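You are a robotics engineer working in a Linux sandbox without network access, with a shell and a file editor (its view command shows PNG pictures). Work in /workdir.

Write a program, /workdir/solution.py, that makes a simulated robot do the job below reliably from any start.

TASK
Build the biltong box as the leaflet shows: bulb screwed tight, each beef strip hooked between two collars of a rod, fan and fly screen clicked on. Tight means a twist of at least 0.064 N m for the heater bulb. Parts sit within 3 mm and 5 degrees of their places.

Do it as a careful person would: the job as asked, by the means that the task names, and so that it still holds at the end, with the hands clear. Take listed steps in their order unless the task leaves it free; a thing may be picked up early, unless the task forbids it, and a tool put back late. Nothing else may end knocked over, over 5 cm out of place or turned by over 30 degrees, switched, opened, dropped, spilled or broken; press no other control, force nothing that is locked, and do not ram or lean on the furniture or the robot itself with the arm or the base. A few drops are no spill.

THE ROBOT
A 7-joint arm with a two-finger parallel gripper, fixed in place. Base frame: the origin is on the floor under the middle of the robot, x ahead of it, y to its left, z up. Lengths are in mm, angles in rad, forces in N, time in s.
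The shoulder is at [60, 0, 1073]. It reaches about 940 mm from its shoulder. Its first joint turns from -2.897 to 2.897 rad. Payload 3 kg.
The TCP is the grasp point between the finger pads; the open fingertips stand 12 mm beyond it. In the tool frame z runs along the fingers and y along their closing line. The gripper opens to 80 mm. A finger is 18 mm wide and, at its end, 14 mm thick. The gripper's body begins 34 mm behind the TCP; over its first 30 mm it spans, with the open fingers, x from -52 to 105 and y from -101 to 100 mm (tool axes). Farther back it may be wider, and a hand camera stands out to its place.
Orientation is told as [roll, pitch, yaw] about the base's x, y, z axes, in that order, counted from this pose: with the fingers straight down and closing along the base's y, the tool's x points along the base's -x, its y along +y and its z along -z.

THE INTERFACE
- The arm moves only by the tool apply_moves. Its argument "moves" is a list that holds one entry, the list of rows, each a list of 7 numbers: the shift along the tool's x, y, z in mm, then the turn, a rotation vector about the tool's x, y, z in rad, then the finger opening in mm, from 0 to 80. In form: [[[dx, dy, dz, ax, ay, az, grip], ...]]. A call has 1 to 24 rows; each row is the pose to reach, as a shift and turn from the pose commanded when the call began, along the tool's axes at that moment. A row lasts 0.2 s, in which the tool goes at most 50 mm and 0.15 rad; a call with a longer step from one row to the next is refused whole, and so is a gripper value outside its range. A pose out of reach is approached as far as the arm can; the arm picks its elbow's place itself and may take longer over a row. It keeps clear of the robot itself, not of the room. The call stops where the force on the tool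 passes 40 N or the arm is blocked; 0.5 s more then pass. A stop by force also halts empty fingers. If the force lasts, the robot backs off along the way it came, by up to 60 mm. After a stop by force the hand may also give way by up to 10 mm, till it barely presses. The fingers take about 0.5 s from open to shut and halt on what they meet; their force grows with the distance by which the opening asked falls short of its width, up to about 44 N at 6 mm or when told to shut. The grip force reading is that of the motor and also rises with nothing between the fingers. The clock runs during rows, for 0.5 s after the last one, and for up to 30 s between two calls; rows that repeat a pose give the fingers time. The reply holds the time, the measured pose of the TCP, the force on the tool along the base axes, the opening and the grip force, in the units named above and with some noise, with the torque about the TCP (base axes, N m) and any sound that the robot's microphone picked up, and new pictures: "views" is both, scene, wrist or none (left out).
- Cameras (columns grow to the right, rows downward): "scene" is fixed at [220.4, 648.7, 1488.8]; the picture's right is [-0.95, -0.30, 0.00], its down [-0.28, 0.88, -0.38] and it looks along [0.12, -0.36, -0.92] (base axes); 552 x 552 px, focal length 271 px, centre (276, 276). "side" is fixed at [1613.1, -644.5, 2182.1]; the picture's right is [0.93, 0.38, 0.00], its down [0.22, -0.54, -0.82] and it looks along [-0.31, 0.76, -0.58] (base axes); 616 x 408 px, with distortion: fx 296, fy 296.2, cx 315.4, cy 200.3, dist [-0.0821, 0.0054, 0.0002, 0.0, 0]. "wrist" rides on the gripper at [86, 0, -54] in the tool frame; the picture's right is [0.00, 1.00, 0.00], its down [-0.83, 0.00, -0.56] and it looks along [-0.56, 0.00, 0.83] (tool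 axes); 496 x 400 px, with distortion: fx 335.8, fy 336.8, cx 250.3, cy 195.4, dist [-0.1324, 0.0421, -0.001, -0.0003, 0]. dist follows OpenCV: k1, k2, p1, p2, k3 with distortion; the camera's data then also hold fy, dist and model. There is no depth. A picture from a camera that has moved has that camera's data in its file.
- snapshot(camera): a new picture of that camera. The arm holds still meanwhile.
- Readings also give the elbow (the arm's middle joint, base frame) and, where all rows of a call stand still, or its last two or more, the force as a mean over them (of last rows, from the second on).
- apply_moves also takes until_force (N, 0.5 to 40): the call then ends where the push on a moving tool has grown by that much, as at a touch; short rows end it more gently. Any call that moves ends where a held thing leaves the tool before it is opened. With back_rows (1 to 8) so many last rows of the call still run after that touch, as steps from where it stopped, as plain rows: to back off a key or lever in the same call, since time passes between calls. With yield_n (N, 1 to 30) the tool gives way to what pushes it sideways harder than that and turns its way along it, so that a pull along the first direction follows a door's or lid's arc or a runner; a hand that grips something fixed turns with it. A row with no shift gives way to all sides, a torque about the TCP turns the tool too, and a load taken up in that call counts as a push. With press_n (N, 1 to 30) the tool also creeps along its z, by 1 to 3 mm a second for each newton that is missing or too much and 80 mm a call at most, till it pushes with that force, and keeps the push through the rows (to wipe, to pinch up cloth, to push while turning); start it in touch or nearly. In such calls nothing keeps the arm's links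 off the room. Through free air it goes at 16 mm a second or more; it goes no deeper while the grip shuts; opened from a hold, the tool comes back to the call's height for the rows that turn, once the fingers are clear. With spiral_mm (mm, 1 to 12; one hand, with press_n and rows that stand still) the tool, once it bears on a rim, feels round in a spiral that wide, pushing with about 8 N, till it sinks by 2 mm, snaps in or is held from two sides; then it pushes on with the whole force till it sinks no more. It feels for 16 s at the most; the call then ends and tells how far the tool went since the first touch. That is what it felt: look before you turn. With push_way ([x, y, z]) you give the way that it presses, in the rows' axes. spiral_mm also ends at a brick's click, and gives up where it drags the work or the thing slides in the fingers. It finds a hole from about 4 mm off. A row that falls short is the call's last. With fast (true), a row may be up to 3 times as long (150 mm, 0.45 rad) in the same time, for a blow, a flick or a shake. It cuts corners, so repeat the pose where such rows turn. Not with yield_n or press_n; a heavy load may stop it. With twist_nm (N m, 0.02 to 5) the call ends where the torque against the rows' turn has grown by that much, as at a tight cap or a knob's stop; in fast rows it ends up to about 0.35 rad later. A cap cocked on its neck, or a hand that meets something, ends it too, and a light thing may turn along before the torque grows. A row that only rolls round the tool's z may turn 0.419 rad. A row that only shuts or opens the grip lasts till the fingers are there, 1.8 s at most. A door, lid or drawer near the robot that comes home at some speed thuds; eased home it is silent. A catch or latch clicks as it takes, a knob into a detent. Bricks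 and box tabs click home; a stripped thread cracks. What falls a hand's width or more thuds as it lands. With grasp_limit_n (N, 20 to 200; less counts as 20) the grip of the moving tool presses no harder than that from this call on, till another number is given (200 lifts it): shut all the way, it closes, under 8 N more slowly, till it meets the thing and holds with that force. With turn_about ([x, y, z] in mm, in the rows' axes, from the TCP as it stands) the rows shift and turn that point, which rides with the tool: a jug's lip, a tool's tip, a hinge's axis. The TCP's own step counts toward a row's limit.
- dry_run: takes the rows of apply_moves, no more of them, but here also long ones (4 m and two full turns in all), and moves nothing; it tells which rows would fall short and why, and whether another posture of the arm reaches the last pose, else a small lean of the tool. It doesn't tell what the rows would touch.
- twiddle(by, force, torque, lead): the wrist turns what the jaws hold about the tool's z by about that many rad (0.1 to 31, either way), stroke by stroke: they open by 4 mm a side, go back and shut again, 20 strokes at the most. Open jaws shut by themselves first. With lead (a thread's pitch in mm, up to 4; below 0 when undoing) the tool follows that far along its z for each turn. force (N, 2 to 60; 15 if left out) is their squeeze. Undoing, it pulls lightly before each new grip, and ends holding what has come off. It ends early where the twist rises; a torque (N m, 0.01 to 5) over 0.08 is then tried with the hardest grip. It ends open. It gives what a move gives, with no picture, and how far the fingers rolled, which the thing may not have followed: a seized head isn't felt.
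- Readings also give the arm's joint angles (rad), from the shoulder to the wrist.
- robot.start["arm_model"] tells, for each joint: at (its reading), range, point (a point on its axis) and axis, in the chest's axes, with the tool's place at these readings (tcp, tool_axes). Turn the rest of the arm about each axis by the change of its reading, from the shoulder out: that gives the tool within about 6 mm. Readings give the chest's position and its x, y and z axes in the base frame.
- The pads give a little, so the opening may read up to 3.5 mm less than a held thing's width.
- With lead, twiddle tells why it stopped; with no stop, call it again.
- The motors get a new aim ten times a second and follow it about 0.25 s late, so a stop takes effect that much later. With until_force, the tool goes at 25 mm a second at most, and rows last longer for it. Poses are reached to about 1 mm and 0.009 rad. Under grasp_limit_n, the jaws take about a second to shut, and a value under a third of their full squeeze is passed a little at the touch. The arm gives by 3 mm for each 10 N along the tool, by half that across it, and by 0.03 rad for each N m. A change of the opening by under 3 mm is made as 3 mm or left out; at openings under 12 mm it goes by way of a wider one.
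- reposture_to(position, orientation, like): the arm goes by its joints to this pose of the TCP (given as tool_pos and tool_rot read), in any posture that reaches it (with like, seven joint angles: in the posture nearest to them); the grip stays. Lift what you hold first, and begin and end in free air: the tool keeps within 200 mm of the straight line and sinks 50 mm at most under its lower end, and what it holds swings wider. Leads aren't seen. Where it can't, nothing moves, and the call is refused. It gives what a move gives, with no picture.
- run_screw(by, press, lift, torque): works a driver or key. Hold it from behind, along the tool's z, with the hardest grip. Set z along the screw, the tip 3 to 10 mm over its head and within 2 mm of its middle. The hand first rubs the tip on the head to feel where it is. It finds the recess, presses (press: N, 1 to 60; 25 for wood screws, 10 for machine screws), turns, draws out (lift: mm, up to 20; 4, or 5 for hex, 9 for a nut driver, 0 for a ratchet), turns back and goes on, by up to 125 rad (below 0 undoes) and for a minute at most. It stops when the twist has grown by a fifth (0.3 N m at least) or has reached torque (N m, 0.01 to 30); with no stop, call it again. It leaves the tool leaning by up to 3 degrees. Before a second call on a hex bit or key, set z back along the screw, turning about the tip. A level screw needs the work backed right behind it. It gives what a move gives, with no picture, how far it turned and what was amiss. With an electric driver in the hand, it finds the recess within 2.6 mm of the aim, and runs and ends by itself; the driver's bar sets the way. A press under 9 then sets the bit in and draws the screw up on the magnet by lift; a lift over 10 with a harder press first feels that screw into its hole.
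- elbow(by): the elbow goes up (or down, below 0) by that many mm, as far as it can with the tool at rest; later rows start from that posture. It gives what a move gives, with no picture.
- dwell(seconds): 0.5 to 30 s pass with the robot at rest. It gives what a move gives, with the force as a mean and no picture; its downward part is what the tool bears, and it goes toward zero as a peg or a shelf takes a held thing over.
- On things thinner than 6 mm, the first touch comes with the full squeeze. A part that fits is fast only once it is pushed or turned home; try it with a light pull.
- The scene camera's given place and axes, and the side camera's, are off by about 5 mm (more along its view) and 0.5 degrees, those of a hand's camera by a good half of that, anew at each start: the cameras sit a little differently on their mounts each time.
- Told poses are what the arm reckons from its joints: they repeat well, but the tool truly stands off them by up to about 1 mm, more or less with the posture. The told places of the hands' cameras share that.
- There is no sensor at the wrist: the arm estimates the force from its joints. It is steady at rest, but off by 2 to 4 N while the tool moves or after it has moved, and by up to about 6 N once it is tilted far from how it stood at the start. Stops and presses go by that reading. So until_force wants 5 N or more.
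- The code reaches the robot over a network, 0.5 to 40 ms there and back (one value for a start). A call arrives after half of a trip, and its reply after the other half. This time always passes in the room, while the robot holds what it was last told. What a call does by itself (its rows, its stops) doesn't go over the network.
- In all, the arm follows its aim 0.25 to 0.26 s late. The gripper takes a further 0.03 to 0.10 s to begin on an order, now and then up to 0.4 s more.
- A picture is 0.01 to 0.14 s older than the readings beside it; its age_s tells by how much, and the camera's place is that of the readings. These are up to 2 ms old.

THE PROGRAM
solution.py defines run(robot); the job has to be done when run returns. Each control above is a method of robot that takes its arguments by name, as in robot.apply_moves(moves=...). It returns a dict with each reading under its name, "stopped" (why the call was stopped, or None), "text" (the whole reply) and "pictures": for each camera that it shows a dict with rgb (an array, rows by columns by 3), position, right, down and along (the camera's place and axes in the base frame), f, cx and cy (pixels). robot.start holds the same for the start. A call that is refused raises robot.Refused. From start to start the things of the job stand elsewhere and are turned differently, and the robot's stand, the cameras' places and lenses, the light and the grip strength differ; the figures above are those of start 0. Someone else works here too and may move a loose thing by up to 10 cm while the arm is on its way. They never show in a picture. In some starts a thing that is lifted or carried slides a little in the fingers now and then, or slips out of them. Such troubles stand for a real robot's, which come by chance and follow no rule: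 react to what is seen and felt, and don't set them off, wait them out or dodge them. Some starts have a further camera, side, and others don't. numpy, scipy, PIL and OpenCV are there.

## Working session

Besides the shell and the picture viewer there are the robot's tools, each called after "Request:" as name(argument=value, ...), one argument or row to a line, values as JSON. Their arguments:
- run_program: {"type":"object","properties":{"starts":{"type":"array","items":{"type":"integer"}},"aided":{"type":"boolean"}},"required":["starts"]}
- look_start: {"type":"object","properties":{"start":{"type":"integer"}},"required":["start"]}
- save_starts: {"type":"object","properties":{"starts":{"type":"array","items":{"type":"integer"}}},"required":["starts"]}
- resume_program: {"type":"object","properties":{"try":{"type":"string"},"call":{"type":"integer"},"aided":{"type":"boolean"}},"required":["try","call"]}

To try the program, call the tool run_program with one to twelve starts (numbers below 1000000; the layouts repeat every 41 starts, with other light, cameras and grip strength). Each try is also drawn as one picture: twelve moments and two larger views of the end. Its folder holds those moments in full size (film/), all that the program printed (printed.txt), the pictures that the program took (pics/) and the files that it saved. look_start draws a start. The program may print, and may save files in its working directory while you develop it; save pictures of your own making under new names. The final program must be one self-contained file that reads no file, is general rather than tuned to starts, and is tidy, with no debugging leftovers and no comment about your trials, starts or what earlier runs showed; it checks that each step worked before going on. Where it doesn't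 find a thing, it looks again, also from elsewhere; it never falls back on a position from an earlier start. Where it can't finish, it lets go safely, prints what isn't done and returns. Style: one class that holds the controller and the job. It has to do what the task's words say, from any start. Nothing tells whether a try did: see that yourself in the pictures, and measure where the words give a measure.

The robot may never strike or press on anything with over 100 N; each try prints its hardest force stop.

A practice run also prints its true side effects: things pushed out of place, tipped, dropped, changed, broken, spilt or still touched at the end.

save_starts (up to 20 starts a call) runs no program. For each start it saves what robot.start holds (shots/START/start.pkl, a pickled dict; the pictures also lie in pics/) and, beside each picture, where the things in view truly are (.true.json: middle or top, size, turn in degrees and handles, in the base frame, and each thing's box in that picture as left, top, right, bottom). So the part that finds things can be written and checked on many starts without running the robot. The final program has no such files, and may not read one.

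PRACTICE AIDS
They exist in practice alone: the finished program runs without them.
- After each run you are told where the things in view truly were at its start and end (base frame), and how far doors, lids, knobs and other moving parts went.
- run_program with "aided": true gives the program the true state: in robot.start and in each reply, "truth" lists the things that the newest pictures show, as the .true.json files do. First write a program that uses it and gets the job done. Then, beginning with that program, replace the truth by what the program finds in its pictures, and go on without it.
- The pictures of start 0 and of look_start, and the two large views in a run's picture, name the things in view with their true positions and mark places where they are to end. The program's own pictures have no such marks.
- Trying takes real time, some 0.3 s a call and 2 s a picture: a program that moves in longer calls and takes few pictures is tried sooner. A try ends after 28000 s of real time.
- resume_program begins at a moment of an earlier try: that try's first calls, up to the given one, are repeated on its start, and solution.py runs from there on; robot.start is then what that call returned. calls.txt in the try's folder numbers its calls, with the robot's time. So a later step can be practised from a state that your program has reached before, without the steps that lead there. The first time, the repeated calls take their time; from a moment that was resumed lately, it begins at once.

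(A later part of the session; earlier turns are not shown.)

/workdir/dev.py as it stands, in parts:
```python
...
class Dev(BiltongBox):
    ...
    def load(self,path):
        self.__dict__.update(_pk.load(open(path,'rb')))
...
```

```bash
cd /workdir; cat src/30_arm.py src/40_eye.py src/45_room.py
```

```text
class BiltongBox:
    """The controller and the job."""

    def __init__(self, robot):
        self.robot = robot
        self.reply = robot.start
        self.grip = 80.0
        self.aim = self.tool
        arm, chest = robot.start["arm_model"], np.array(robot.start["chest position"])
        self.joint_zero, self.joint_range = np.array(arm["at"]), np.array(arm["range"])
        self.joint_points, self.joint_axes = arm["point"] + chest, unit(np.array(arm["axis"]))
        self.tool_zero = pose(arm["tcp"] + chest, np.transpose(arm["tool_axes"]))
        self.shoulder = self.joint_points[1]
        self.table = 740.0
        self.camera_fix = np.zeros(6)
        self.place = {}
        self.setup()

    # ------------------------------------------------------------------ the arm

    @property
    def tool(self):
        turn = Rotation.from_euler("xyz", self.reply["tool_rot"]).as_matrix()
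        return pose(self.reply["tool_pos"], turn @ FINGERS_DOWN)

    @property
    def force(self):
        return np.array(self.reply["contact_force"])

    def azimuth(self, point):
        return np.arctan2(*(point[:3] - self.shoulder)[1::-1])

    def stretch(self, tools):
        """How far the wrist is from the shoulder at these tool poses."""
        tools = np.asarray(tools)
        along = tools[..., :3, 2]
        wrist = tools[..., :3, 3] - WRIST_BACK * along - self.shoulder
        height = np.sum(wrist * along, axis=-1)
        return np.hypot(height, np.sqrt(np.sum(wrist ** 2, axis=-1) - height ** 2) - WRIST_ASIDE)

    def twist(self, tool):
        """The hand's turn from the arm's plane, and its lean as a rotation vector."""
        axis = np.cross(-Z, tool[:3, 2])
        lean = unit(axis) * np.arctan2(np.linalg.norm(axis), -tool[2, 2])
        upright = pose(turn=-lean) @ tool @ pose(turn=FINGERS_DOWN)
        return wrap(yaw_of(upright) - self.azimuth(tool[:3, 3]) - 45 * DEG) + 45 * DEG, lean

    def links(self, joints):
        """A point on each joint's axis, the axes and the tool's pose at these joint angles."""
        chain, points, axes = np.eye(4), [], []
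        for point, axis, angle in zip(self.joint_points, self.joint_axes, joints - self.joint_zero):
            points.append(carry(chain, point))
            axes.append(chain[:3, :3] @ axis)
            chain = chain @ spin(axis, angle, point)
        return np.array(points), np.array(axes), chain @ self.tool_zero

    def joints_for(self, tool, joints=None):
        """Joint angles that reach a pose, near the given ones or else with the elbow up; or None."""
        if joints is None:
            joints = [self.azimuth(tool[:3, 3]), 0.3, 0.0, 1.6, 0.0, 1.2, -self.twist(tool)[0]]
        low, high = self.joint_range[:, 0] + 0.12, self.joint_range[:, 1] - 0.12
        low[3] = 0.55
        for _ in range(60):
            points, axes, now = self.links(np.array(joints))
            miss = np.r_[tool[:3, 3] - now[:3, 3], 200 * rotvec(tool @ inverse(now))]
            if np.linalg.norm(miss) < 0.5:
                return np.array(joints)
            slope = np.c_[np.cross(axes, now[:3, 3] - points), 200 * axes].T
            change = slope.T @ np.linalg.solve(slope @ slope.T + 50 * np.eye(6), miss)
            joints = np.clip(joints + change * min(1.0, 0.3 / np.abs(change).max()), low, high)
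        return None

    def reaches(self, *tools):
        return all(self.stretch(t) <= STRETCH and abs(self.azimuth(t[:3, 3])) < 100 * DEG
                   and self.joints_for(t) is not None for t in tools)

    def rows(self, tools, **options):
        """Runs through these poses, one a row. False if the arm stopped before the last."""
        for first in range(0, len(tools), 20):
            batch = tools[first:first + 20]
            steps = [inverse(self.aim) @ tool for tool in batch]
            rows = [[*map(float, np.r_[s[:3, 3], rotvec(s)]), float(self.grip)] for s in steps]
            self.reply = self.robot.apply_moves(moves=[rows], **options)
            self.aim = batch[-1]
            self.note_reply()
            miss = inverse(self.tool) @ self.aim
            give = 2.5 + 0.4 * np.linalg.norm(self.force)
            if self.reply["stopped"] or np.linalg.norm(miss[:3, 3]) > give or np.linalg.norm(rotvec(miss)) > 0.1:
                self.aim = self.tool
                return False
        return True

    def line(self, start, end, step=45.0, turn=0.13):
        way = inverse(start) @ end
        count = int(max(np.linalg.norm(way[:3, 3]) / step, np.linalg.norm(rotvec(way)) / turn)) + 1
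        return [between(start, end, (i + 1) / count) for i in range(count)]

    def move(self, *tools, step=45.0, turn=0.13, **options):
        """Goes in straight lines through these poses."""
        path = [self.aim]
        for tool in tools:
            path += self.line(path[-1], tool, step, turn)
        return self.rows(path[1:], **options)

    def go(self, *tools, **options):
        if not self.move(*tools, **options):
            raise Trouble(f"the arm was held up: {self.reply['stopped'] or 'it fell short'}")

    def jaws(self, opening, **options):
        """Opens or shuts the fingers and tells the opening reached."""
        self.grip = opening
        self.rows([self.aim] * 2, **options)
        return self.reply["opening"]

    def arc(self, start, end):
        """Poses from one to the other round the robot's stand, the hand turning as its joint allows."""
        ends = []
        for tool in (start, end):
            twist, lean = self.twist(tool)
            ends.append(np.r_[np.linalg.norm(tool[:2, 3] - self.shoulder[:2]), self.azimuth(tool[:3, 3]),
                              tool[2, 3], twist, lean])
        way = ends[1] - ends[0]
        length = np.linalg.norm([way[0], way[1] * max(ends[0][0], ends[1][0]), way[2]])
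        count = int(max(length / 45, (abs(way[1] + way[3]) + np.linalg.norm(way[4:])) / 0.13)) + 1
        path = []
        for share in (np.arange(count) + 1) / count:
            radius, azimuth, height, twist, *lean = ends[0] + way * share
            at = [*(self.shoulder[:2] + radius * np.array([np.cos(azimuth), np.sin(azimuth)])), height]
            path.append(pose(at, lean) @ hand(0 * Z, azimuth + twist))
        return path

    def within_reach(self, tool):
        """The pose, drawn toward the robot as far as the arm needs."""
        inward = unit((self.shoulder - tool[:3, 3]) * [1, 1, 0])
        for _ in range(200):
            if self.stretch(tool) <= STRETCH:
                break
            tool = pose(2 * inward) @ tool
        return tool

    def raised(self, tool, height):
        return self.within_reach(shift(z=max(0.0, self.table + height - tool[2, 3])) @ tool)

    def travel(self, tool, height=290.0):
        """Rises to a height over the table that clears everything, crosses over and comes down."""
        up, over = self.raised(self.aim, height), self.raised(tool, height)
        path = self.line(self.aim, up) + self.arc(up, over) + self.line(over, tool)
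        if not self.rows([self.within_reach(p) for p in path[:-1]] + [tool]):
            raise Trouble(f"the arm was held up on its way: {self.reply['stopped'] or 'it fell short'}")

    # ------------------------------------------------------------------ the camera

    def picture(self):
        """Takes a picture with the hand camera."""
        self.rows([self.aim] * 2)
        shot = self.robot.snapshot(camera="wrist")["pictures"]["wrist"]
        return self.view_of(shot, self.reply["opening"])

    def view_of(self, shot, opening):
        left, _, right = np.linalg.svd(np.array([shot["right"], shot["down"], shot["along"]]).T)
        view = dict(rgb=shot["rgb"].astype(np.float32), told=pose(shot["position"], left @ right),
                    focal=np.array([shot["f"], shot.get("fy", shot["f"])]),
                    centre=np.array([shot["cx"], shot["cy"]]), dist=np.array(shot.get("dist", np.zeros(5))))
        view["tool"] = view["told"] @ inverse(pose(CAMERA_AT, CAMERA_AXES.T))
        view["free"] = np.ones(view["rgb"].shape[:2], np.uint8)
        for side in (1, -1):
            corners = [(x, side * (opening / 2 + y), z) for x in (-13, 13)
                       for y, z in ((-3, 15), (17, 15), (-3, -16), (34, -16))]
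            self.blind(view, carry(view["tool"], corners))
        return view

    def blind(self, view, corners):
        """Marks what a convex body with these corners hides in a picture."""
        pixels = self.project(view, corners, np.zeros(6), everywhere=True)
        cv2.fillConvexPoly(view["free"], cv2.convexHull(np.clip(pixels, -3000, 3000).astype(np.int32)), 0)

    def eye(self, view, fix=None):
        fix = self.camera_fix if fix is None else fix
        return view["told"] @ pose(fix[:3], fix[3:] / 300)

    def project(self, view, points, fix=None, everywhere=False):
        """The pixels of these points; those far outside the picture come out as NaN."""
        local = carry(inverse(self.eye(view, fix)), points)
        flat = local[..., :2] / np.maximum(local[..., 2:], 1.0)
        square = np.sum(flat ** 2, axis=-1, keepdims=True)
        if not everywhere:
            flat = np.where(square < 1.4, flat, np.nan)
        k1, k2, p1, p2 = view["dist"][:4]
        square = np.minimum(square, 1.4)
        x, y = flat[..., :1], flat[..., 1:]
        skew = np.concatenate([2 * p1 * x * y + p2 * (square + 2 * x * x),
                               2 * p2 * x * y + p1 * (square + 2 * y * y)], axis=-1)
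        return (flat * (1 + k1 * square + k2 * square ** 2) + skew) * view["focal"] + view["centre"]

    def sample(self, image, pixels, mode=cv2.INTER_LINEAR):
        grid = np.nan_to_num(pixels, nan=-9.0).astype(np.float32)
        flat = grid if grid.ndim == 3 else grid.reshape(1, -1, 2)
        values = cv2.remap(image, flat, None, mode, borderMode=cv2.BORDER_CONSTANT, borderValue=0)
        return values.reshape(grid.shape[:-1] + image.shape[2:])

    def viewpoint(self, target, distance, heading, slope, lowest=0.0):
        """A reachable tool pose from which the camera looks at a point, down by about that slope."""
        level = np.array([np.cos(heading), np.sin(heading), 0.0])
        at = target - distance * (np.cos(slope) * level - np.sin(slope) * Z)
        radial = unit((target - self.shoulder) * [1, 1, 0])
        sense = -1.0 if np.linalg.norm(target[:2] - self.shoulder[:2]) > 480 else 1.0
        for _ in range(40):
            along = unit(target - at)
            down = unit(np.cross(along, np.cross(Z, level)))
            tool = pose(at, np.c_[np.cross(down, along), down, along]) @ inverse(pose(CAMERA_AT, CAMERA_AXES.T))
            if tool[2, 3] < self.table + lowest:
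                at = at + 10 * Z
            elif self.reaches(tool):
                return tool
            else:
                at = at + 12 * sense * radial
        return None

    def look(self, target, distance, heading, slope=60 * DEG, lowest=280.0):
        """A list with one picture of a point, or an empty one if no such view can be reached."""
        tool = self.viewpoint(np.array(target, float), distance, heading, slope, lowest)
        if tool is None:
            return []
        try:
            self.travel(tool)
        except Trouble:
            self.move(self.raised(self.aim, 290.0))
        return [self.picture()]

    # ------------------------------------------------------------------ matching models to pictures

    def visible_edges(self, shape, where, view):
        """The model's samples that a picture shows: places and outward steps in its frame, and signs."""
        edges = shape["edges"]
        eye = carry(inverse(where), self.eye(view)[:3, 3])
        points, out, faces, radius, signs = edges[:, :3], edges[:, 3:6], edges[:, 6:9], edges[:, 9:10], edges[:, 10]
        sight = unit(eye - points)
        aside = unit(np.cross(out, sight))
        along = np.where(radius != 0, out, np.cross(faces, out))
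        out = np.where(radius != 0, aside * np.sign(radius), out)
        points = points + aside * radius
        seen = (radius[:, 0] != 0) | (np.sum(faces * sight, axis=1) > 0.08)
        seen &= (edges[:, 11] == 0) | (np.sum(out * sight, axis=1) < 0.02)
        seen &= np.abs(np.sum(along * sight, axis=1)) < 0.97
        with np.errstate(divide="ignore", invalid="ignore"):
            for low, high in shape["solids"]:
                near, far = (low + 0.3 - points) / sight, (high - 0.3 - points) / sight
                enter, leave = np.minimum(near, far).max(axis=1), np.maximum(near, far).min(axis=1)
                seen &= ~((enter < leave) & (leave > 0))
        pixels = self.project(view, carry(where, points))
        size = np.array(view["free"].shape[::-1])
        seen &= np.all((pixels > 4) & (pixels < size - 5), axis=1)
        seen &= self.sample(view["free"], pixels, cv2.INTER_NEAREST) > 0
        return points[seen], out[seen], along[seen], signs[seen]

    def match_edges(self, shape, where, view, reach):
        """For each visible sample the nearest clear edge in the picture, within reach pixels."""
        points, out, along, signs = self.visible_edges(shape, where, view)
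        if len(points) == 0:
            return None
        pixels, ahead, beyond = (self.project(view, carry(where, points + d)) for d in (0, 0.1 * along, 0.1 * out))
        tangent = unit(ahead - pixels)
        normal = tangent[:, ::-1] * [1, -1]
        normal *= np.sign(np.sum(normal * (beyond - pixels), axis=1, keepdims=True))
        offsets = np.arange(-np.ceil(reach) - 1.5, np.ceil(reach) + 1.6, 0.5)
        line = pixels[:, None] + offsets[:, None] * normal[:, None]
        profile = sum(self.sample(view["rgb"], line + s * tangent[:, None], cv2.INTER_CUBIC) for s in (-1, 0, 1)) / 3
        level = (profile[:, :-3] + profile[:, 3:]).mean(axis=2) / 2
        drop = (profile[:, :-3] + profile[:, 1:-2] - profile[:, 2:-1] - profile[:, 3:]) / 2
        offsets = offsets[:-3] + 0.75
        strength = np.where(signs[:, None] == 0, np.sqrt(np.mean(drop ** 2, axis=2)),
                            signs[:, None] * (drop @ shape["colour"]))
        before, peak, after = strength[:, :-2], strength[:, 1:-1], strength[:, 2:]
        contrast = peak / (level[:, 1:-1] + 40)
        worth = np.where((peak >= before) & (peak > after) & (contrast > 0.045), np.sqrt(np.abs(contrast)), 0)
        worth = worth * np.exp(-0.5 * (offsets[1:-1] / reach) ** 2)
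        rows, best = np.arange(len(points)), worth.argmax(axis=1)
        before, peak, after = before[rows, best], peak[rows, best], after[rows, best]
        offset = offsets[1:-1][best] + 0.25 * (before - after) / np.minimum(before - 2 * peak + after, -1e-6)
        weight = np.where(worth[rows, best] > 0, np.minimum(contrast[rows, best] / 0.2, 1.0), 0.0)
        offset = np.where(weight > 0, offset, 0.0)
        return dict(view=view, points=points, normal=normal, weight=weight,
                    goal=np.sum(pixels * normal, axis=1) + offset)

    def fit(self, shape, where, views, free=(30, 30, 0.5, 0, 0, 0.5), reach=6.0, calibrate=False, pivot=np.eye(4)):
        """Moves a model onto its edges in the pictures.

        free tells how far it may be expected to shift along and turn about the axes of the pivot,
        a frame of its own.
        Returns its pose and the share of its visible edges that were found.
        """
        spread = np.r_[free, np.array([2.0, 2.0, 3.0, 2.0, 2.0, 2.0]) * calibrate]
        active = np.flatnonzero(spread)
        state = np.zeros(12)

        def posed(s):
            return where @ pivot @ pose(s[:3], s[3:6]) @ inverse(pivot)

        def misses(s, matches):
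            p, fix = posed(s), self.camera_fix + s[6:]
            return np.nan_to_num(np.concatenate([
                np.sum(self.project(m["view"], carry(p, m["points"]), fix) * m["normal"], axis=1) - m["goal"]
                for m in matches]), nan=99.0)

        for width in np.r_[np.geomspace(reach, 1.5, 5), 1.5]:
            matches = [m for m in (self.match_edges(shape, posed(state), view, width) for view in views) if m]
            if not matches:
                return where, 0.0
            trust = np.concatenate([m["weight"] for m in matches])
            for _ in range(2):
                miss = misses(state, matches)
                slope = np.array([(misses(state + 1e-3 * spread * np.eye(12)[i], matches) - miss) / 1e-3
                                  for i in active]).T
                weight = trust / (1 + (miss / (0.35 * width)) ** 2) ** 2
                prior = np.r_[state[:6], self.camera_fix][active] / spread[active]
                state[active] -= spread[active] * np.linalg.solve(
                    slope.T * weight @ slope + np.eye(len(active)), slope.T @ (weight * miss) + prior)
                self.camera_fix = self.camera_fix + state[6:]
                state[6:] = 0
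        found = (np.abs(misses(state, matches)) < 0.9) & (trust > 0)
        return posed(state), found.sum() / max(len(found), 0.2 * len(shape["edges"]))

    def candidates(self, shape, views, centre, radius, yaw=None, count=4, cell=2.5):
        """The poses on the table round a point at which the model's level edges match best."""
        edges = shape["edges"].copy()
        lying = (edges[:, 9] != 0) & (edges[:, 5] == 0)
        edges[lying, 3:6] = np.cross(edges[lying, 3:6], Z) * np.sign(edges[lying, 9:10])
        edges[lying, :3] += edges[lying, 3:6] * np.abs(edges[lying, 9:10])
        edges = edges[(lying | (edges[:, 8] > 0.999)) & (edges[:, 10] != 0)]
        border = int(np.abs(np.hypot(edges[:, 0], edges[:, 1])).max() / cell) + 2
        size = 2 * int(radius / cell) + 1
        axis = (np.arange(size + 2 * border) - size // 2 - border) * cell
        floor = np.stack(np.meshgrid(axis + centre[0], axis + centre[1], [self.table]), axis=-1)[:, :, 0]
        layers = []
        for height in np.unique(edges[:, 2]):
            field, cover = np.zeros(floor.shape[:2] + (2,), np.float32), np.zeros(floor.shape[:2], np.float32)
            for view in views:
                pixels = self.project(view, floor + height * Z)
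                seen = cv2.erode(self.sample(view["free"], pixels, cv2.INTER_NEAREST), np.ones((5, 5), np.uint8))
                flat = cv2.GaussianBlur(self.sample(view["rgb"] @ shape["colour"], pixels), (0, 0), 0.6)
                rise = np.dstack([cv2.Sobel(flat, cv2.CV_32F, 1, 0), cv2.Sobel(flat, cv2.CV_32F, 0, 1)])
                field += rise * (seen / (np.linalg.norm(rise, axis=2) + 60))[..., None]
                cover += seen
            field = cv2.GaussianBlur(field / (cover + 0.3)[..., None], (0, 0), 0.7)
            layer = edges[edges[:, 2] == height]
            layers.append((field[..., 0].copy(), field[..., 1].copy(), layer[::len(edges) // 150 + 1]))
        pitch = 1.5 / border
        if shape["period"] == 0:
            yaws = [0.0]
        elif yaw is None:
            yaws = np.arange(0, shape["period"], pitch)
        else:
            yaws = yaw + np.arange(-0.3, 0.3, pitch)
        best, best_yaw = np.full((size, size), -np.inf, np.float32), np.zeros((size, size))
        for angle in yaws:
            turn, score = pose(turn=Z * angle), np.zeros((size, size), np.float32)
            for rise_x, rise_y, layer in layers:
                cells = np.round(carry(turn, layer[:, :3])[:, :2] / cell).astype(int) + border
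                for (i, j), (u, v, _) in zip(cells, -layer[:, 10:11] * carry(turn, layer[:, 3:6])):
                    score = cv2.scaleAdd(rise_x[j:j + size, i:i + size], u, score)
                    score = cv2.scaleAdd(rise_y[j:j + size, i:i + size], v, score)
            best_yaw[score > best] = angle
            best = np.maximum(best, score)
        found = []
        for _ in range(count):
            j, i = np.unravel_index(best.argmax(), best.shape)
            found.append(pose(floor[j + border, i + border], Z * best_yaw[j, i]))
            cv2.circle(best, (int(i), int(j)), 5, -1e9, -1)
        return found


    # ------------------------------------------------------------------ keeping clear

    def gap(self, points, without=()):
        """How near these points come to the things on the table."""
        least = np.inf
        for name, where in self.place.items():
            if name not in without and name in self.bulk:
                local = carry(inverse(where), points)
                for low, high in self.bulk[name]:
                    beyond = np.maximum(low - local, local - high)
                    apart = np.linalg.norm(np.maximum(beyond, 0), axis=1) + np.minimum(beyond.max(axis=1), 0)
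                    least = min(least, apart.min())
        return least

    def clearance(self, tool, opening, without=(), joints=None):
        """How far the hand and the wrist stay from other things at a pose; -100 if it is out of reach."""
        joints = self.joints_for(tool, joints) if self.stretch(tool) <= STRETCH else None
        if joints is None:
            return -100.0
        points, axes, _ = self.links(joints)
        housing = carry(pose(points[5], np.c_[axes[4], np.cross(axes[5], axes[4]), axes[5]]), HOUSING)
        forearm = [point - back * axes[4] for point in housing[::3] if (point - points[5]) @ axes[5] > 40
                   for back in (40, 80)]
        fingers = [(x, side * (opening / 2 + y), z) for x in (-10, 10) for side in (1, -1)
                   for y, z in ((0, 12), (14, 12), (16, -10), (28, -30))]
        hand_gap = self.gap(carry(tool, np.vstack([HAND, fingers])), without)
        return min(hand_gap, self.gap(np.vstack([housing, forearm])) - 8)

    def choose(self, name, where, options, opening):
        """Of the (cost, grasp) options the one that is cheap and leaves most room."""
        best, best_worth = None, -np.inf
        for cost, grasp in sorted(options, key=lambda option: option[0]):
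            if 22 - cost <= best_worth:
                break
            twist = self.twist(where @ grasp)[0]
            room = self.clearance(where @ grasp, opening, (name, "cradle" if name == "rod" else None))
            worth = min(room, 22) - cost - 1.5 * abs(twist)
            if room > 1 and -1.9 < twist < 3.4 and worth > best_worth:
                best, best_worth = grasp, worth
        if best is None:
            raise Trouble(f"there is no room to take hold of the {name}")
        self.trace("chose", name, best_worth, best)
        return best
```

```bash
cd /workdir; cat src/50_find.py src/60_hand.py src/90_tmp.py dev.py
```

```text
    # ------------------------------------------------------------------ finding things

    def polar(self, azimuth, radius, height=0.0):
        return np.r_[self.shoulder[:2] + radius * np.array([np.cos(azimuth), np.sin(azimuth)]), self.table + height]

    def refit(self, name, where, views, reach=6.0, free=None):
        """The pose of a thing near where it was thought to be, or None if the pictures don't show it there."""
        shape = self.shapes[name]
        free = (30, 30, 0, 0, 0, 0.5 * (shape["period"] > 0)) if free is None else free
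        found, share = self.fit(shape, where, views, free, reach)
        self.trace(name, share, found)
        return found if share >= ENOUGH[name] else None

    def spot(self, name, views, centre, radius, count=4):
        """All poses round a point at which the pictures show a thing of this kind, the best first."""
        found = []
        for guess in self.candidates(self.shapes[name], views, centre, radius, count=count, cell=5 if name == "frame" else 2.5):
            where = self.refit(name, guess, views, 4.0)
            if where is not None and all(np.linalg.norm((where - other)[:3, 3]) > 20 for other in found):
                found.append(where)
        return found

    def find_frame(self):
        """Sweeps the table for the frame, calibrates the camera on it and tells its front from its back."""
        first, views = self.azimuth(self.tool[:3, 3]), []
        for turn, radius in ((0, 600), (30, 600), (-30, 600), (60, 600), (-60, 600), (0, 760), (0, 430), (-95, 600)):
            azimuth = np.clip(first + turn * DEG, -85 * DEG, 85 * DEG)
            views += self.look(self.polar(azimuth, radius), 660, azimuth, 68 * DEG)
            found = self.spot("frame", views[-2:], self.polar(azimuth, radius), 480)
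            if found:
                break
        else:
            raise Trouble("the frame was not found")
        where, close = found[0], []
        middle = carry(where, 112 * Z)
        for heading, distance, slope in ((0, 400, 50), (0, 360, 80), (85, 360, 72), (170, 380, 75), (-80, 360, 72),
                                         (-40, 380, 55)):
            close += self.look(middle, distance, self.azimuth(middle) + heading * DEG, slope * DEG)
        where = self.fit(self.shapes["frame"], where, close, reach=8)[0]
        for _ in range(2):
            where, share = self.fit(self.shapes["frame"], where, close, (30, 30, 0.3, 0, 0, 0.5), 5, calibrate=True)
        if share < ENOUGH["frame"]:
            raise Trouble("the camera could not be calibrated on the frame")
        self.place["frame"] = where
        return views + close

    def redness(self, where, views):
        """How clearly the pictures show the red switch where a frame with this pose would have it."""
        patch = carry(where, [(x, -83, z) for x in (64, 67, 70, 73, 76) for z in (9, 12, 15)])
        best = 0.0
        for view in views:
            red, green, _ = np.median(self.sample(view["rgb"], self.project(view, patch)), axis=0)
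            best = max(best, (red - green) / (red + green + 30))
        return best

    def face_front(self, views):
        """Turns the frame's pose so that its -y side is the one with the switch."""
        where = self.place["frame"]
        both = where, where @ spin(Z, np.pi)
        for side in (None, *both):
            if side is not None:
                switch = carry(side, (70, -83, 10))
                views = views + self.look(switch, 330, yaw_of(side) + 90 * DEG, 60 * DEG)
            reds = [self.redness(p, views) for p in both]
            self.trace("red", reds)
            if max(reds) > 0.55 and min(reds) < max(reds) - 0.12:
                self.place["frame"] = both[int(np.argmax(reds))]
                return
        raise Trouble("the front of the frame was not found")

    def overview(self, shift_by=0.0):
        """Pictures of the table round the frame."""
        middle = self.place["frame"][:3, 3]
        radius, views = np.linalg.norm((middle - self.shoulder)[:2]), []
        for turn, farther in ((-32, -20), (-18, -110), (0, -130), (30, -40), (20, 120)):
            azimuth = min(self.azimuth(middle) + (turn + shift_by) * DEG, 88 * DEG)
            views += self.look(self.polar(azimuth, radius + farther, 40), 470, azimuth, 66 * DEG)
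        return views

    def survey(self):
        views = self.find_frame()
        self.face_front(views)
        views = views[:-6] + self.overview()
        for name in ("bulb", "plate", "white", "rod", "stand", "lid", "fan", "screen"):
            found = self.spot(name, views, self.place["frame"][:3, 3], 480)
            if found:
                self.place[name] = found[0]

    # ------------------------------------------------------------------ taking and letting go

    def feel(self, tool, force=10.0, step=10.0):
        """Goes slowly to a pose. False if it touched something on the way."""
        return self.move(tool, step=step, until_force=force)

    def hover(self, tool, height):
        return self.within_reach(shift(z=height) @ tool)

    def search(self, name):
        """Looks for a thing round its last place, then all over the table."""
        last = self.place.pop(name, None)
        plans = [(0, 0), (0, 14)] if last is None else [(1, 0), (1, 50), (0, 0), (0, 14)]
        for nearby, turn in plans:
            centre = (last if nearby else self.place["frame"])[:3, 3]
            if nearby:
                views = self.look(centre, 420, self.azimuth(centre) + turn * DEG, 72 * DEG)
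            else:
                views = self.overview(turn)
            found = self.spot(name, views, centre, 170 if nearby else 520)
            if found:
                self.place[name] = found[0]
                return
        raise Trouble(f"the {name} was not found")

    def fetch(self, name, options, opening, width, squeeze=200):
        """Takes a thing off the table and keeps its pose in the tool frame as self.held."""
        for _ in range(6):
            if name not in self.place:
                self.search(name)
            where = self.place[name]
            grasp = self.choose(name, where, options, opening)
            self.grip = 80.0
            self.travel(self.hover(where @ grasp, 130))
            seen = self.refit(name, where, [self.picture()], 8)
            if seen is None:
                self.search(name)
                continue
            self.place[name] = seen
            if np.linalg.norm((seen - where)[:3, 3]) > 6:
                continue
            self.jaws(opening)
            if self.feel(seen @ grasp):
                self.jaws(0, grasp_limit_n=squeeze)
                if width - 4.5 < self.reply["opening"] < width + 1.5:
                    self.held = inverse(self.tool) @ self.place.pop(name)
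                    self.go(self.hover(self.aim, 40), step=12)
                    return
                self.jaws(opening)
            self.trace("missed", name, self.reply["opening"], self.reply["stopped"])
            options = [(cost + 12 * np.allclose(other, grasp), other) for cost, other in options]
            self.go(self.hover(self.aim, 130), step=25)
        raise Trouble(f"the {name} could not be picked up")

    def glance(self, name, free=(3, 0.3, 3, 0.003, 0.05, 0.003)):
        """Measures how a thing sits in the hand; gives the picture with that thing masked out."""
        view = self.picture()
        tool = view["tool"]
        found, share = self.fit(self.shapes[name], tool @ self.held, [view], free, 12, pivot=inverse(self.held))
        self.trace("held", name, share, inverse(self.held) @ inverse(tool) @ found)
        if share > 0.5:
            self.held = inverse(tool) @ found
        for low, high in self.bulk[name]:
            self.blind(view, carry(tool @ self.held, skin(np.subtract(low, 1.5), np.add(high, 1.5), 25)))
        return view

    def built_in(self, low, high):
        """Notes that a box in the frame is now filled."""
        shape = self.shapes["frame"]
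        self.shapes["frame"] = dict(shape, solids=np.vstack([shape["solids"], [(low, high)]]))
        self.bulk["frame"] = self.bulk["frame"] + [(low, high)]

    def setup(self): self.bulk=dict(BULK); self.shapes=dict(SHAPES)
    def note_reply(self): pass
    def trace(self,*a): pass

import pickle as _pk, time as _time, os as _os
_LOG=open('log.txt','w')
def log(*a):
    print(*[fmt(x) if getattr(x,"shape",0)==(4,4) else (round(float(x),2) if isinstance(x,(float,np.floating)) else x) for x in a],file=_LOG,flush=True)
np.set_printoptions(precision=2,suppress=True,linewidth=170)
def fmt(p): return f"{p[:3,3].round(2)} yaw {np.degrees(yaw_of(p)):.2f} z {p[:3,2].round(4).tolist()}"
class _Rob:
    def __init__(s,r): s.r=r; s.start=r.start; s.Refused=r.Refused; s.n=0
    def __getattr__(s,k):
        f=getattr(s.r,k)
        def g(**a):
            s.n+=1; return f(**a)
        return g
class Dev(BiltongBox):
    shots=[]; tag=''
    def __init__(self,robot): super().__init__(_Rob(robot))
    def trace(self,*a): log(f'[{self.robot.n} p{len(self.shots)-1}]',*a)
    def view_of(self,shot,opening):
        v=super().view_of(shot,opening); self.shots.append(dict(tag=self.tag,pic=shot,opening=opening,fix=self.camera_fix.copy(),place=dict(self.place))); return v
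    def save(self): _pk.dump(self.shots,open('shots.pkl','wb'))
    def st(self,*a):
        r=self.reply; m=inverse(self.aim)@self.tool
        self.trace(*a,'z',self.tool[2,3]-740,'res',m[:3,3],rotvec(m)*1000,'F',np.array(r['contact_force']),'T',np.array(r['ft_torque']),'op',r['opening'],r['finger_force'],r['stopped'],self.said())
    def said(self):
        keep=[l for l in self.reply['text'].split('\n') if not l.startswith(('joints allow','stopped in','mean force','time_s','tool_','contact_f','ft_tor','opening','finger_f','joint ang','elbow','chest'))]
        return ' | '.join(keep)[:400]
    def dump(self,name):
        _pk.dump({k:v for k,v in self.__dict__.items() if k not in('robot','reply')},open(f'state_{name}_{self.robot.n}.pkl','wb')); self.trace('DUMP',name)
    def load(self,path):
        self.__dict__.update(_pk.load(open(path,'rb')))
def resume(robot,pat):
    import glob
    b=Dev.__new__(Dev); b.robot=_Rob(robot); b.reply=robot.start; path=sorted(glob.glob('/workdir/runs/'+pat))[-1]; b.load(path)
    b.robot.n=int(path.split('_')[-1][:-4])
    if 'tool_pos' not in b.reply: b.reply=b.robot.dwell(seconds=0.5)
    return b
```

```bash
cd /workdir; cat exp.py; cat off.py | head -80; cat lay.py; cat truth.py; cat mont.py; ./L
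```

```text
def run(robot):
    b=resume(robot,'019*/state_panel*'); b.aim=b.tool
    def facing(where,local):
        az=b.azimuth(where[:3,3]); return where@spin(Z,np.pi*(abs(wrap(yaw_of(where)+local-az))>np.pi/2))
    try:
        G=pose((491.36,347.07,740.29),Z*128.84*DEG); Q=G@shift(x=99)@spin(Z,np.pi/2)
        h=b.held
        if (inverse(b.tool)@Q@inverse(h))[0,0]<0: Q=Q@spin(Z,np.pi)
        mouth=Q@shift(z=212)
        def at(x,ya,yb,z): return mouth@pose((x,(ya+yb)/2,z),Z*(ya-yb)/124)@inverse(h)
        b.go(at(0,0,0,2.5)); n=40; t=np.arange(n)+1
        b.rows([at(0,2.2*np.sin(k*2*np.pi/8),2.2*np.sin(k*2*np.pi/5.7),1.0-3.5*k/n) for k in t]+[at(0,0,0,-2.5)]*2)
        for z in (-12,-60,-120,-180): ok=b.feel(at(0,0,0,z),8); b.st(z,ok)
        ok=b.feel(at(0,0,0,-205),8,2); b.st('bottom',ok,(inverse(G)@b.tool@h)[:3,3])
        ok=b.feel(pose(-G[:3,0]*62)@shift(z=1)@b.aim,12); b.st('dragged',ok)
        b.jaws(14); b.go(shift(z=60)@b.aim); b.grip=80; b.look(carry(G,(-62,0,150)),330,yaw_of(G)-90*DEG,70*DEG)
        W=facing(b.place['white'],np.pi/2) if 'white' in b.place else b.place['rack']@shift(y=60)
        E=W@shift(y=-80); g=hand(203*Z,0)
        b.travel(shift(z=80)@E@g); b.picture(); b.jaws(16); b.feel(E@g); b.jaws(0)
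        ok=b.feel(E@shift(y=65)@spin(Z,-0.2)@g,12); b.st('rack dragged',ok)
        b.jaws(14); b.go(shift(z=60)@b.aim); b.grip=80; b.look(carry(E,(0,65,100)),330,yaw_of(E)+90*DEG,70*DEG);b.look(carry(E,(0,65,100)),330,yaw_of(E),70*DEG)
    except Trouble as e: print('TROUBLE',e,b.reply['text'][:100],b.said())
    finally: b.save()
from lib import *
import pickle,glob
from mont import mont
from truth import truth
from scipy.optimize import minimize
np.set_printoptions(precision=2,suppress=True,linewidth=170)
def fmt(p): return f"{p[:3,3].round(2)} yaw {np.degrees(yaw_of(p)):.2f} z {p[:3,2].round(4).tolist()}"
class R: pass
def ctl(start):
    r=R(); r.start=pickle.load(open(f'/workdir/shots/{start%41 if start%41<20 else 0}/start.pkl','rb')); return BiltongBox(r)
def openrun(pat):
    d=sorted(glob.glob(f'/workdir/runs/{pat}*'))[0]; st=int(d.split('start')[-1]); b=ctl(st)
    S=pickle.load(open(d+'/shots.pkl','rb')); V=[b.view_of(s['pic'],s.get('opening',80)) for s in S]
    for v,s in zip(V,S): v['tag']=s['tag']; v['shot']=s
    if 'fix' in S[-1]: b.camera_fix=S[-1]['fix']
    return b,V,st
def tp(t): return pose([*t['centre'][:2],740],Z*t['yaw']*DEG)
def draw(b,v,items,scale=2,crop=False):
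    im=cv2.resize(v['rgb'].astype(np.uint8),None,fx=scale,fy=scale,interpolation=cv2.INTER_CUBIC); al=[]
    for shape,where in items:
        pts=b.visible_edges(shape,where,v)[0]
        if not len(pts): continue
        m=b.match_edges(shape,where,v,1.5); px=b.project(v,carry(where,pts)); ok=(m['weight']>0)&(np.abs(np.sum(px*m['normal'],1)-m['goal'])<0.9); al.append(px)
        for p,o in zip(px,ok): cv2.circle(im,tuple(np.round(((p+.5)*scale-.5)*16).astype(int)),14,(0,255,0) if o else (255,0,255),-1,cv2.LINE_AA,4)
    if crop and al:
        c=(np.vstack(al).max(0)+np.vstack(al).min(0))/2*scale; x=int(np.clip(c[0]-crop/2,0,im.shape[1]-crop)); y=int(np.clip(c[1]-crop/2,0,im.shape[0]-crop)); im=im[y:y+crop,x:x+crop]
    return im[::-1,::-1].copy()
def dims(b,build,x0,where,views,free=(30,30,0,0,0,.5),span=3.0,rounds=3):
    x=np.array(x0,float)
    def score(x,w,sig):
        sh=build(*x); t=n=0
        for v in views:
            m=b.match_edges(sh,w,v,2.5)
            if m:
                r=np.sum(b.project(v,carry(w,m['points']))*m['normal'],1)-m['goal']; t+=np.sum(m['weight']*np.exp(-.5*(r/sig)**2)); n+=len(r)
        return t/max(n,1)
    for k in range(rounds):
        where,q=b.fit(build(*x),where,views,free,4)
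        for i in range(len(x)):
            g=np.linspace(-1,1,13)*span/2.5**k; sc=[score(x+d*np.eye(len(x))[i],where,1.0) for d in g]; x[i]+=g[np.argmax(sc)]
    where,q=b.fit(build(*x),where,views,free,3)
    return x,where,q
from off import *
def layout(s):
    T=truth(s); b=ctl(s)
    def away(p,loc):
        return p@spin(Z,np.pi*(abs(wrap(yaw_of(p)+loc-b.azimuth(p[:3,3])))>np.pi/2))
    W=away(tp(T['white back panel'][0]),np.pi/2)
    ys=[carry(inverse(W),t['centre'])[1] for k in('notched end panel','clear front panel','white back panel') for t in T[k]]
    H=T['hooked beef strip']; S=away(pose([*np.mean([h['centre'][:2] for h in H],0),740],Z*H[0]['yaw']*DEG),0)
    R=T['hanging rod']; C=pose([*np.mean([h['centre'][:2] for h in R],0),740],Z*R[0]['yaw']*DEG)
    return b,dict(frame=tp(T['biltong box frame'][0])@shift(y=1.5),rack=W@shift(y=np.mean(ys)),lid=tp(T['biltong box lid'][0]),plate=tp(T['drip plate'][0]),stand=S,cradle=C),ys
HALF=dict(frame=(110,80),rack=(94.5,84),lid=(110,80),plate=(83,53),stand=(120,40),cradle=(111,50))
def drawlay(b,L,extra=(),tag=''):
    im=np.full((380,380,3),255,np.uint8); az=b.azimuth(L['frame'][:3,3]); R=inverse(pose([*b.shoulder[:2],740],Z*az))
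    def px(p): q=carry(R,p); return np.c_[190-q[:,1]*.38,400-(q[:,0]-100)*.45*.38/.45-60].astype(np.int32)
    for r,c in ((803,(0,160,0)),(746,(0,0,200))):
        t=np.linspace(-1,1,60)+az; cv2.polylines(im,[px(np.c_[60+r*np.cos(t),r*np.sin(t),t])],False,c,1)
    for k,p in list(L.items())+list(extra):
        x,y=HALF[k]; col=(0,0,0) if p is L[k] else (255,0,0)
        cv2.polylines(im,[px(carry(p,[(x,y,0),(x,-y,0),(-x,-y,0),(-x,y,0)]))],True,col,1)
        if k=='rack':
            for yy,w in((-60,64),(-20,64),(20,94),(60,94)): cv2.polylines(im,[px(carry(p,[(w,yy,0),(-w,yy,0)]))],False,(200,100,0) if p is L[k] else col,1)
        if k=='frame': cv2.polylines(im,[px(carry(p,[(88,69,0),(-88,69,0)]))],False,(200,100,0),2)
    cv2.putText(im,tag,(4,14),0,.5,(0,0,0),1); return im
if __name__=='__main__':
    ims=[]
    for s in range(20):
        b,L,ys=layout(s); r=lambda p:np.linalg.norm(p[:2,3]-b.shoulder[:2]); rel=lambda p,l:np.degrees(wrap(yaw_of(p)+l-b.azimuth(p[:3,3])))
        print(s,f"rack r {r(L['rack']):.0f} rel {rel(L['rack'],np.pi/2):.0f} az {np.degrees(b.azimuth(L['rack'][:3,3])):.0f}| frame r {r(L['frame']):.0f} rel {rel(L['frame'],np.pi/2):.0f} | stand r {r(L['stand']):.0f} rel {rel(L['stand'],0):.0f} | plate r {r(L['plate']):.0f} lid r {r(L['lid']):.0f} rods r {r(L['cradle']):.0f}",np.round(ys))
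        ims.append(drawlay(b,L,tag=str(s)))
    mont(ims,5,'v/m.png')
import json,glob,numpy as np
def truth(s):
    d={}
    for f in glob.glob(f'/workdir/shots/{s}/pics/*.true.json'):
        for t in json.load(open(f))['things']:
            d[(t['name'],tuple(t['centre']))]=t
    out={}
    for k,t in sorted(d.items()): out.setdefault(k[0],[]).append(t)
    return out
import sys,pickle,numpy as np,cv2
# mont.py run idx,idx scale cols
def mont(ims,cols,out,scale=1.0):
    ims=[cv2.resize(i,None,fx=scale,fy=scale,interpolation=cv2.INTER_CUBIC if scale>1 else cv2.INTER_AREA) if scale!=1 else i for i in ims]
    h=max(i.shape[0] for i in ims); w=max(i.shape[1] for i in ims)
    rows=(len(ims)+cols-1)//cols
    W=np.zeros((h*rows,w*cols,3),np.uint8)
    for k,i in enumerate(ims): W[h*(k//cols):h*(k//cols)+i.shape[0],w*(k%cols):w*(k%cols)+i.shape[1]]=i
    cv2.imwrite(out,W[...,::-1])
if __name__=='__main__':
    import glob
    run=glob.glob(f'/workdir/runs/{sys.argv[1]}*')[0]
    S=pickle.load(open(run+'/shots.pkl','rb'))
    idx=[int(i) for i in sys.argv[2].split(',')] if sys.argv[2]!='all' else range(len(S))
    ims=[]
    for i in idx:
        im=S[i]['pic']['rgb'][::-1,::-1].copy(); cv2.putText(im,f"{i} {S[i]['tag']}",(4,12),0,0.4,(0,255,0),1); ims.append(im)
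    mont(ims,int(sys.argv[4]),'/workdir/v/m.png',float(sys.argv[3]))
/workdir/runs/021_start9
[109 p-1] -12 True z 403.6 res [ 0.12 -0.11 -0.11] [4.   0.01 5.89] F [ 1.4 -0.8  1.2] T [-0.01  0.07 -0.07] op 4.0 31.6 None 
[110 p-1] -60 True z 355.2 res [ 0.28 -0.62  0.29] [ 2.   -2.    3.89] F [-1.   0.1  0.3] T [ 0.01 -0.2   0.07] op 4.0 30.6 None 
[111 p-1] -120 True z 295.2 res [-0.08 -0.02  0.29] [ 3.   -1.99  3.89] F [-1.   0.8 -0.3] T [-0.24 -0.2   0.07] op 4.0 31.0 None 
[112 p-1] -180 True z 235.5 res [-0.32 -0.2  -0.01] [ 3.   -2.    0.89] F [1.8 4.9 1.7] T [-0.1  -0.1   0.37] op 4.0 31.4 None 
[113 p-1] bottom False [98.5  -0.57 11.81] z 215.3 res [-0. -0.  0.] [ 0. -0.  0.] F [-0.6  0.7  1.8] T [ 0.08 -0.06  0.12] op 4.0 31.3 stopped in row 13: the force on the tool changed by as much as was asked; the commanded pose now lies on the row's line, as far along as the tool got 
[114 p-1] dragged False z 216.1 res [0. 0. 0.] [-0. -0.  0.] F [ 1.6 -5.8  0.9] T [-0.11 -0.42 -0.02] op 4.0 30.3 stopped in row 2: the force on the tool changed by as much as was asked; the commanded pose now lies on the row's line, as far along as the tool got 
```

View /workdir/start0/pics/000_scene.png

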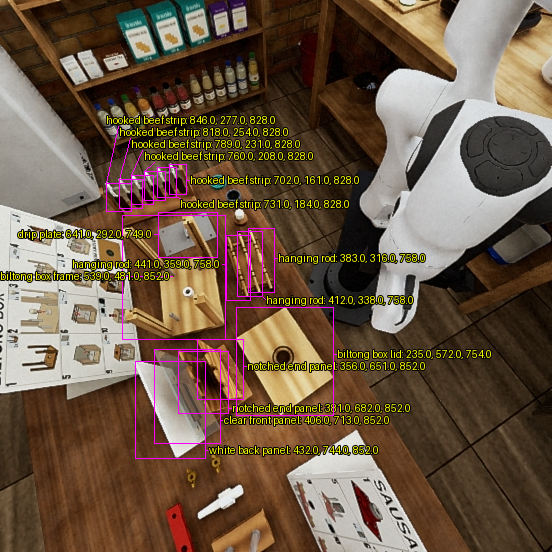

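```bash
cd /workdir; ls v | head -80; ls runs/021_start9; ls shots
```

```text
a.png
b.png
m.png
calls.txt
film
film.png
log.txt
pics
printed.txt
shots.pkl
solution.py
0
1
10
11
12
13
14
15
16
17
18
19
2
3
4
5
6
7
8
9
```

```bash
cd /workdir; tail -15 runs/021_start9/calls.txt | cut -c1-400; cat runs/021_start9/printed.txt | cut -c1-900
```

```text
106 133.9 s apply_moves
107 138.4 s apply_moves
108 139.4 s apply_moves
109 140.2 s apply_moves
110 142.7 s apply_moves
111 145.6 s apply_moves
112 148.5 s apply_moves
113 151.8 s apply_moves
114 152.9 s apply_moves
115 154.5 s apply_moves
116 155.4 s apply_moves
117 157.3 s apply_moves
118 158.2 s apply_moves
119 158.2 s snapshot
120 161.2 s apply_moves
TROUBLE the arm was held up on its way: it fell short time_s: 161.2
tool_pos: [348.3, 558.1, 1021.8]
tool_rot: [0.003, 0.002, -0.278]
contact_force: [0.6, 
```

```bash
cd /workdir; python3 - <<'E'
import pickle
s=pickle.load(open('shots/0/start.pkl','rb'))
print([k for k in s]); print(s['text'][:3000]); print(s['arm_model'])
E
python3 lay.py
```

```text
['stopped', 'text', 'time_s', 'tool_pos', 'tool_rot', 'contact_force', 'ft_torque', 'opening', 'finger_force', 'joint angles', 'elbow', 'chest position', 'chest axes', 'pictures', 'arm_model']
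time_s: 0.0
tool_pos: [99.4, 427.6, 1049.2]
tool_rot: [0.004, 0.0, 0.0]
contact_force: [0.0, 0.0, 0.0]
ft_torque: [0.0, 0.0, 0.0]
opening: 80.1
finger_force: 0.1
joint angles: [1.262, -0.339, 0.208, 2.485, 0.084, 0.988, 1.414]
elbow: [35.0, -23.1, 1398.1]
chest position: [-0.0, -0.1, 1072.9]
chest axes: [[1.0, -0.0002, 0.0], [0.0002, 1.0, 0.0], [0.0, 0.0, 1.0]]
{'at': [1.26205, -0.33929, 0.20839, 2.48587, 0.08308, 0.98698, 1.41372], 'range': [[-2.86234, 2.86234], [-1.72788, 1.72788], [-2.86234, 2.86234], [0.10472, 3.03687], [-2.86234, 2.86234], [-0.57596, 3.12414], [-3.64774, 2.07694]], 'point': [[60.0, 0.0, 0.0], [60.0, 0.0, 0.0], [28.0, -100.2, 298.0], [34.9, -22.5, 324.8], [85.5, 340.2, 182.8], [85.5, 340.2, 182.8], [99.4, 427.4, 76.0]], 'axis': [[0.0, 0.0, 1.0], [-0.9527, 0.3039, 0.0], [-0.1011, -0.3171, 0.943], [-0.9914, 0.1115, -0.0689], [0.1309, 0.8255, -0.549], [-0.9876, 0.1569, 0.0005], [0.0, 0.0027, -1.0]], 'slides': [False, False, False, False, False, False, False], 'tcp': [99.3, 427.6, -24.0], 'tool_axes': [[-1.0, 0.0005, 0.0], [0.0005, 1.0, 0.0027], [0.0, 0.0027, -1.0]]}
0 rack r 773 rel -13 az 64| frame r 680 rel -14 | stand r 747 rel 22 | plate r 650 lid r 598 rods r 488 [-120.  -80.  -40.   -0.]
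1 rack r 792 rel -6 az 69| frame r 683 rel -7 | stand r 700 rel 27 | plate r 640 lid r 614 rods r 493 [-119.  -80.  -39.    0.]
2 rack r 733 rel -42 az 76| frame r 567 rel -10 | stand r 619 rel 20 | plate r 567 lid r 535 rods r 372 [-120.  -81.  -40.    0.]
3 rack r 739 rel -34 az 67| frame r 610 rel -178 | stand r 666 rel 31 | plate r 694 lid r 557 rods r 442 [-121.  -80.  -40.    0.]
4 rack r 871 rel -51 az 74| frame r 740 rel 168 | stand r 704 rel 10 | plate r 764 lid r 736 rods r 535 [-120.  -79.  -39.    0.]
5 rack r 859 rel -24 az 26| frame r 741 rel 158 | stand r 693 rel 13 | plate r 671 lid r 704 rods r 534 [-119.  -79.  -39.    0.]
6 rack r 785 rel -48 az 64| frame r 670 rel 0 | stand r 709 rel 30 | plate r 647 lid r 578 rods r 473 [-119.  -80.  -40.    0.]
7 rack r 769 rel -28 az 70| frame r 563 rel 13 | stand r 606 rel 27 | plate r 560 lid r 534 rods r 366 [-119.  -79.  -40.   -0.]
8 rack r 676 rel -5 az 67| frame r 506 rel -1 | stand r 628 rel 30 | plate r 611 lid r 523 rods r 348 [-120.  -81.  -40.    0.]
9 rack r 649 rel 12 az 63| frame r 554 rel 0 | stand r 666 rel 40 | plate r 603 lid r 487 rods r 367 [-120.  -80.  -41.    0.]
10 rack r 653 rel -30 az -27| frame r 502 rel 5 | stand r 641 rel 35 | plate r 527 lid r 418 rods r 300 [-120.  -80.  -40.    0.]
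11 rack r 781 rel -12 az 72| frame r 583 rel -13 | stand r 650 rel 25 | plate r 674 lid r 562 rods r 422 [-120.  -80.  -40.    0.]
12 rack r 800 rel -26 az 69| frame r 616 rel -18 | stand r 630 rel 18 | plate r 584 lid r 596 rods r 424 [-120.  -80.  -40.    0.]
13 rack r 734 rel -9 az 26| frame r 573 rel -7 | stand r 589 rel 20 | plate r 546 lid r 548 rods r 351 [-119.  -79.  -40.    0.]
14 rack r 700 rel -27 az 17| frame r 493 rel 105 | stand r 639 rel 40 | plate r 534 lid r 433 rods r 297 [-120.  -80.  -40.    0.]
15 rack r 794 rel -19 az 65| frame r 594 rel -162 | stand r 683 rel 25 | plate r 619 lid r 605 rods r 405 [-120.  -79.  -39.   -0.]
16 rack r 654 rel -26 az 66| frame r 537 rel -164 | stand r 669 rel 33 | plate r 603 lid r 486 rods r 360 [-120.  -80.  -40.    0.]
17 rack r 782 rel -15 az 65| frame r 644 rel 1 | stand r 715 rel 24 | plate r 662 lid r 626 rods r 462 [-120.  -80.  -40.    0.]
18 rack r 872 rel -25 az 69| frame r 671 rel -96 | stand r 666 rel 16 | plate r 673 lid r 750 rods r 478 [-120.  -79.  -40.    0.]
19 rack r 669 rel -28 az 26| frame r 541 rel -6 | stand r 610 rel 28 | plate r 571 lid r 516 rods r 324 [-120.  -80.  -40.    0.]
```

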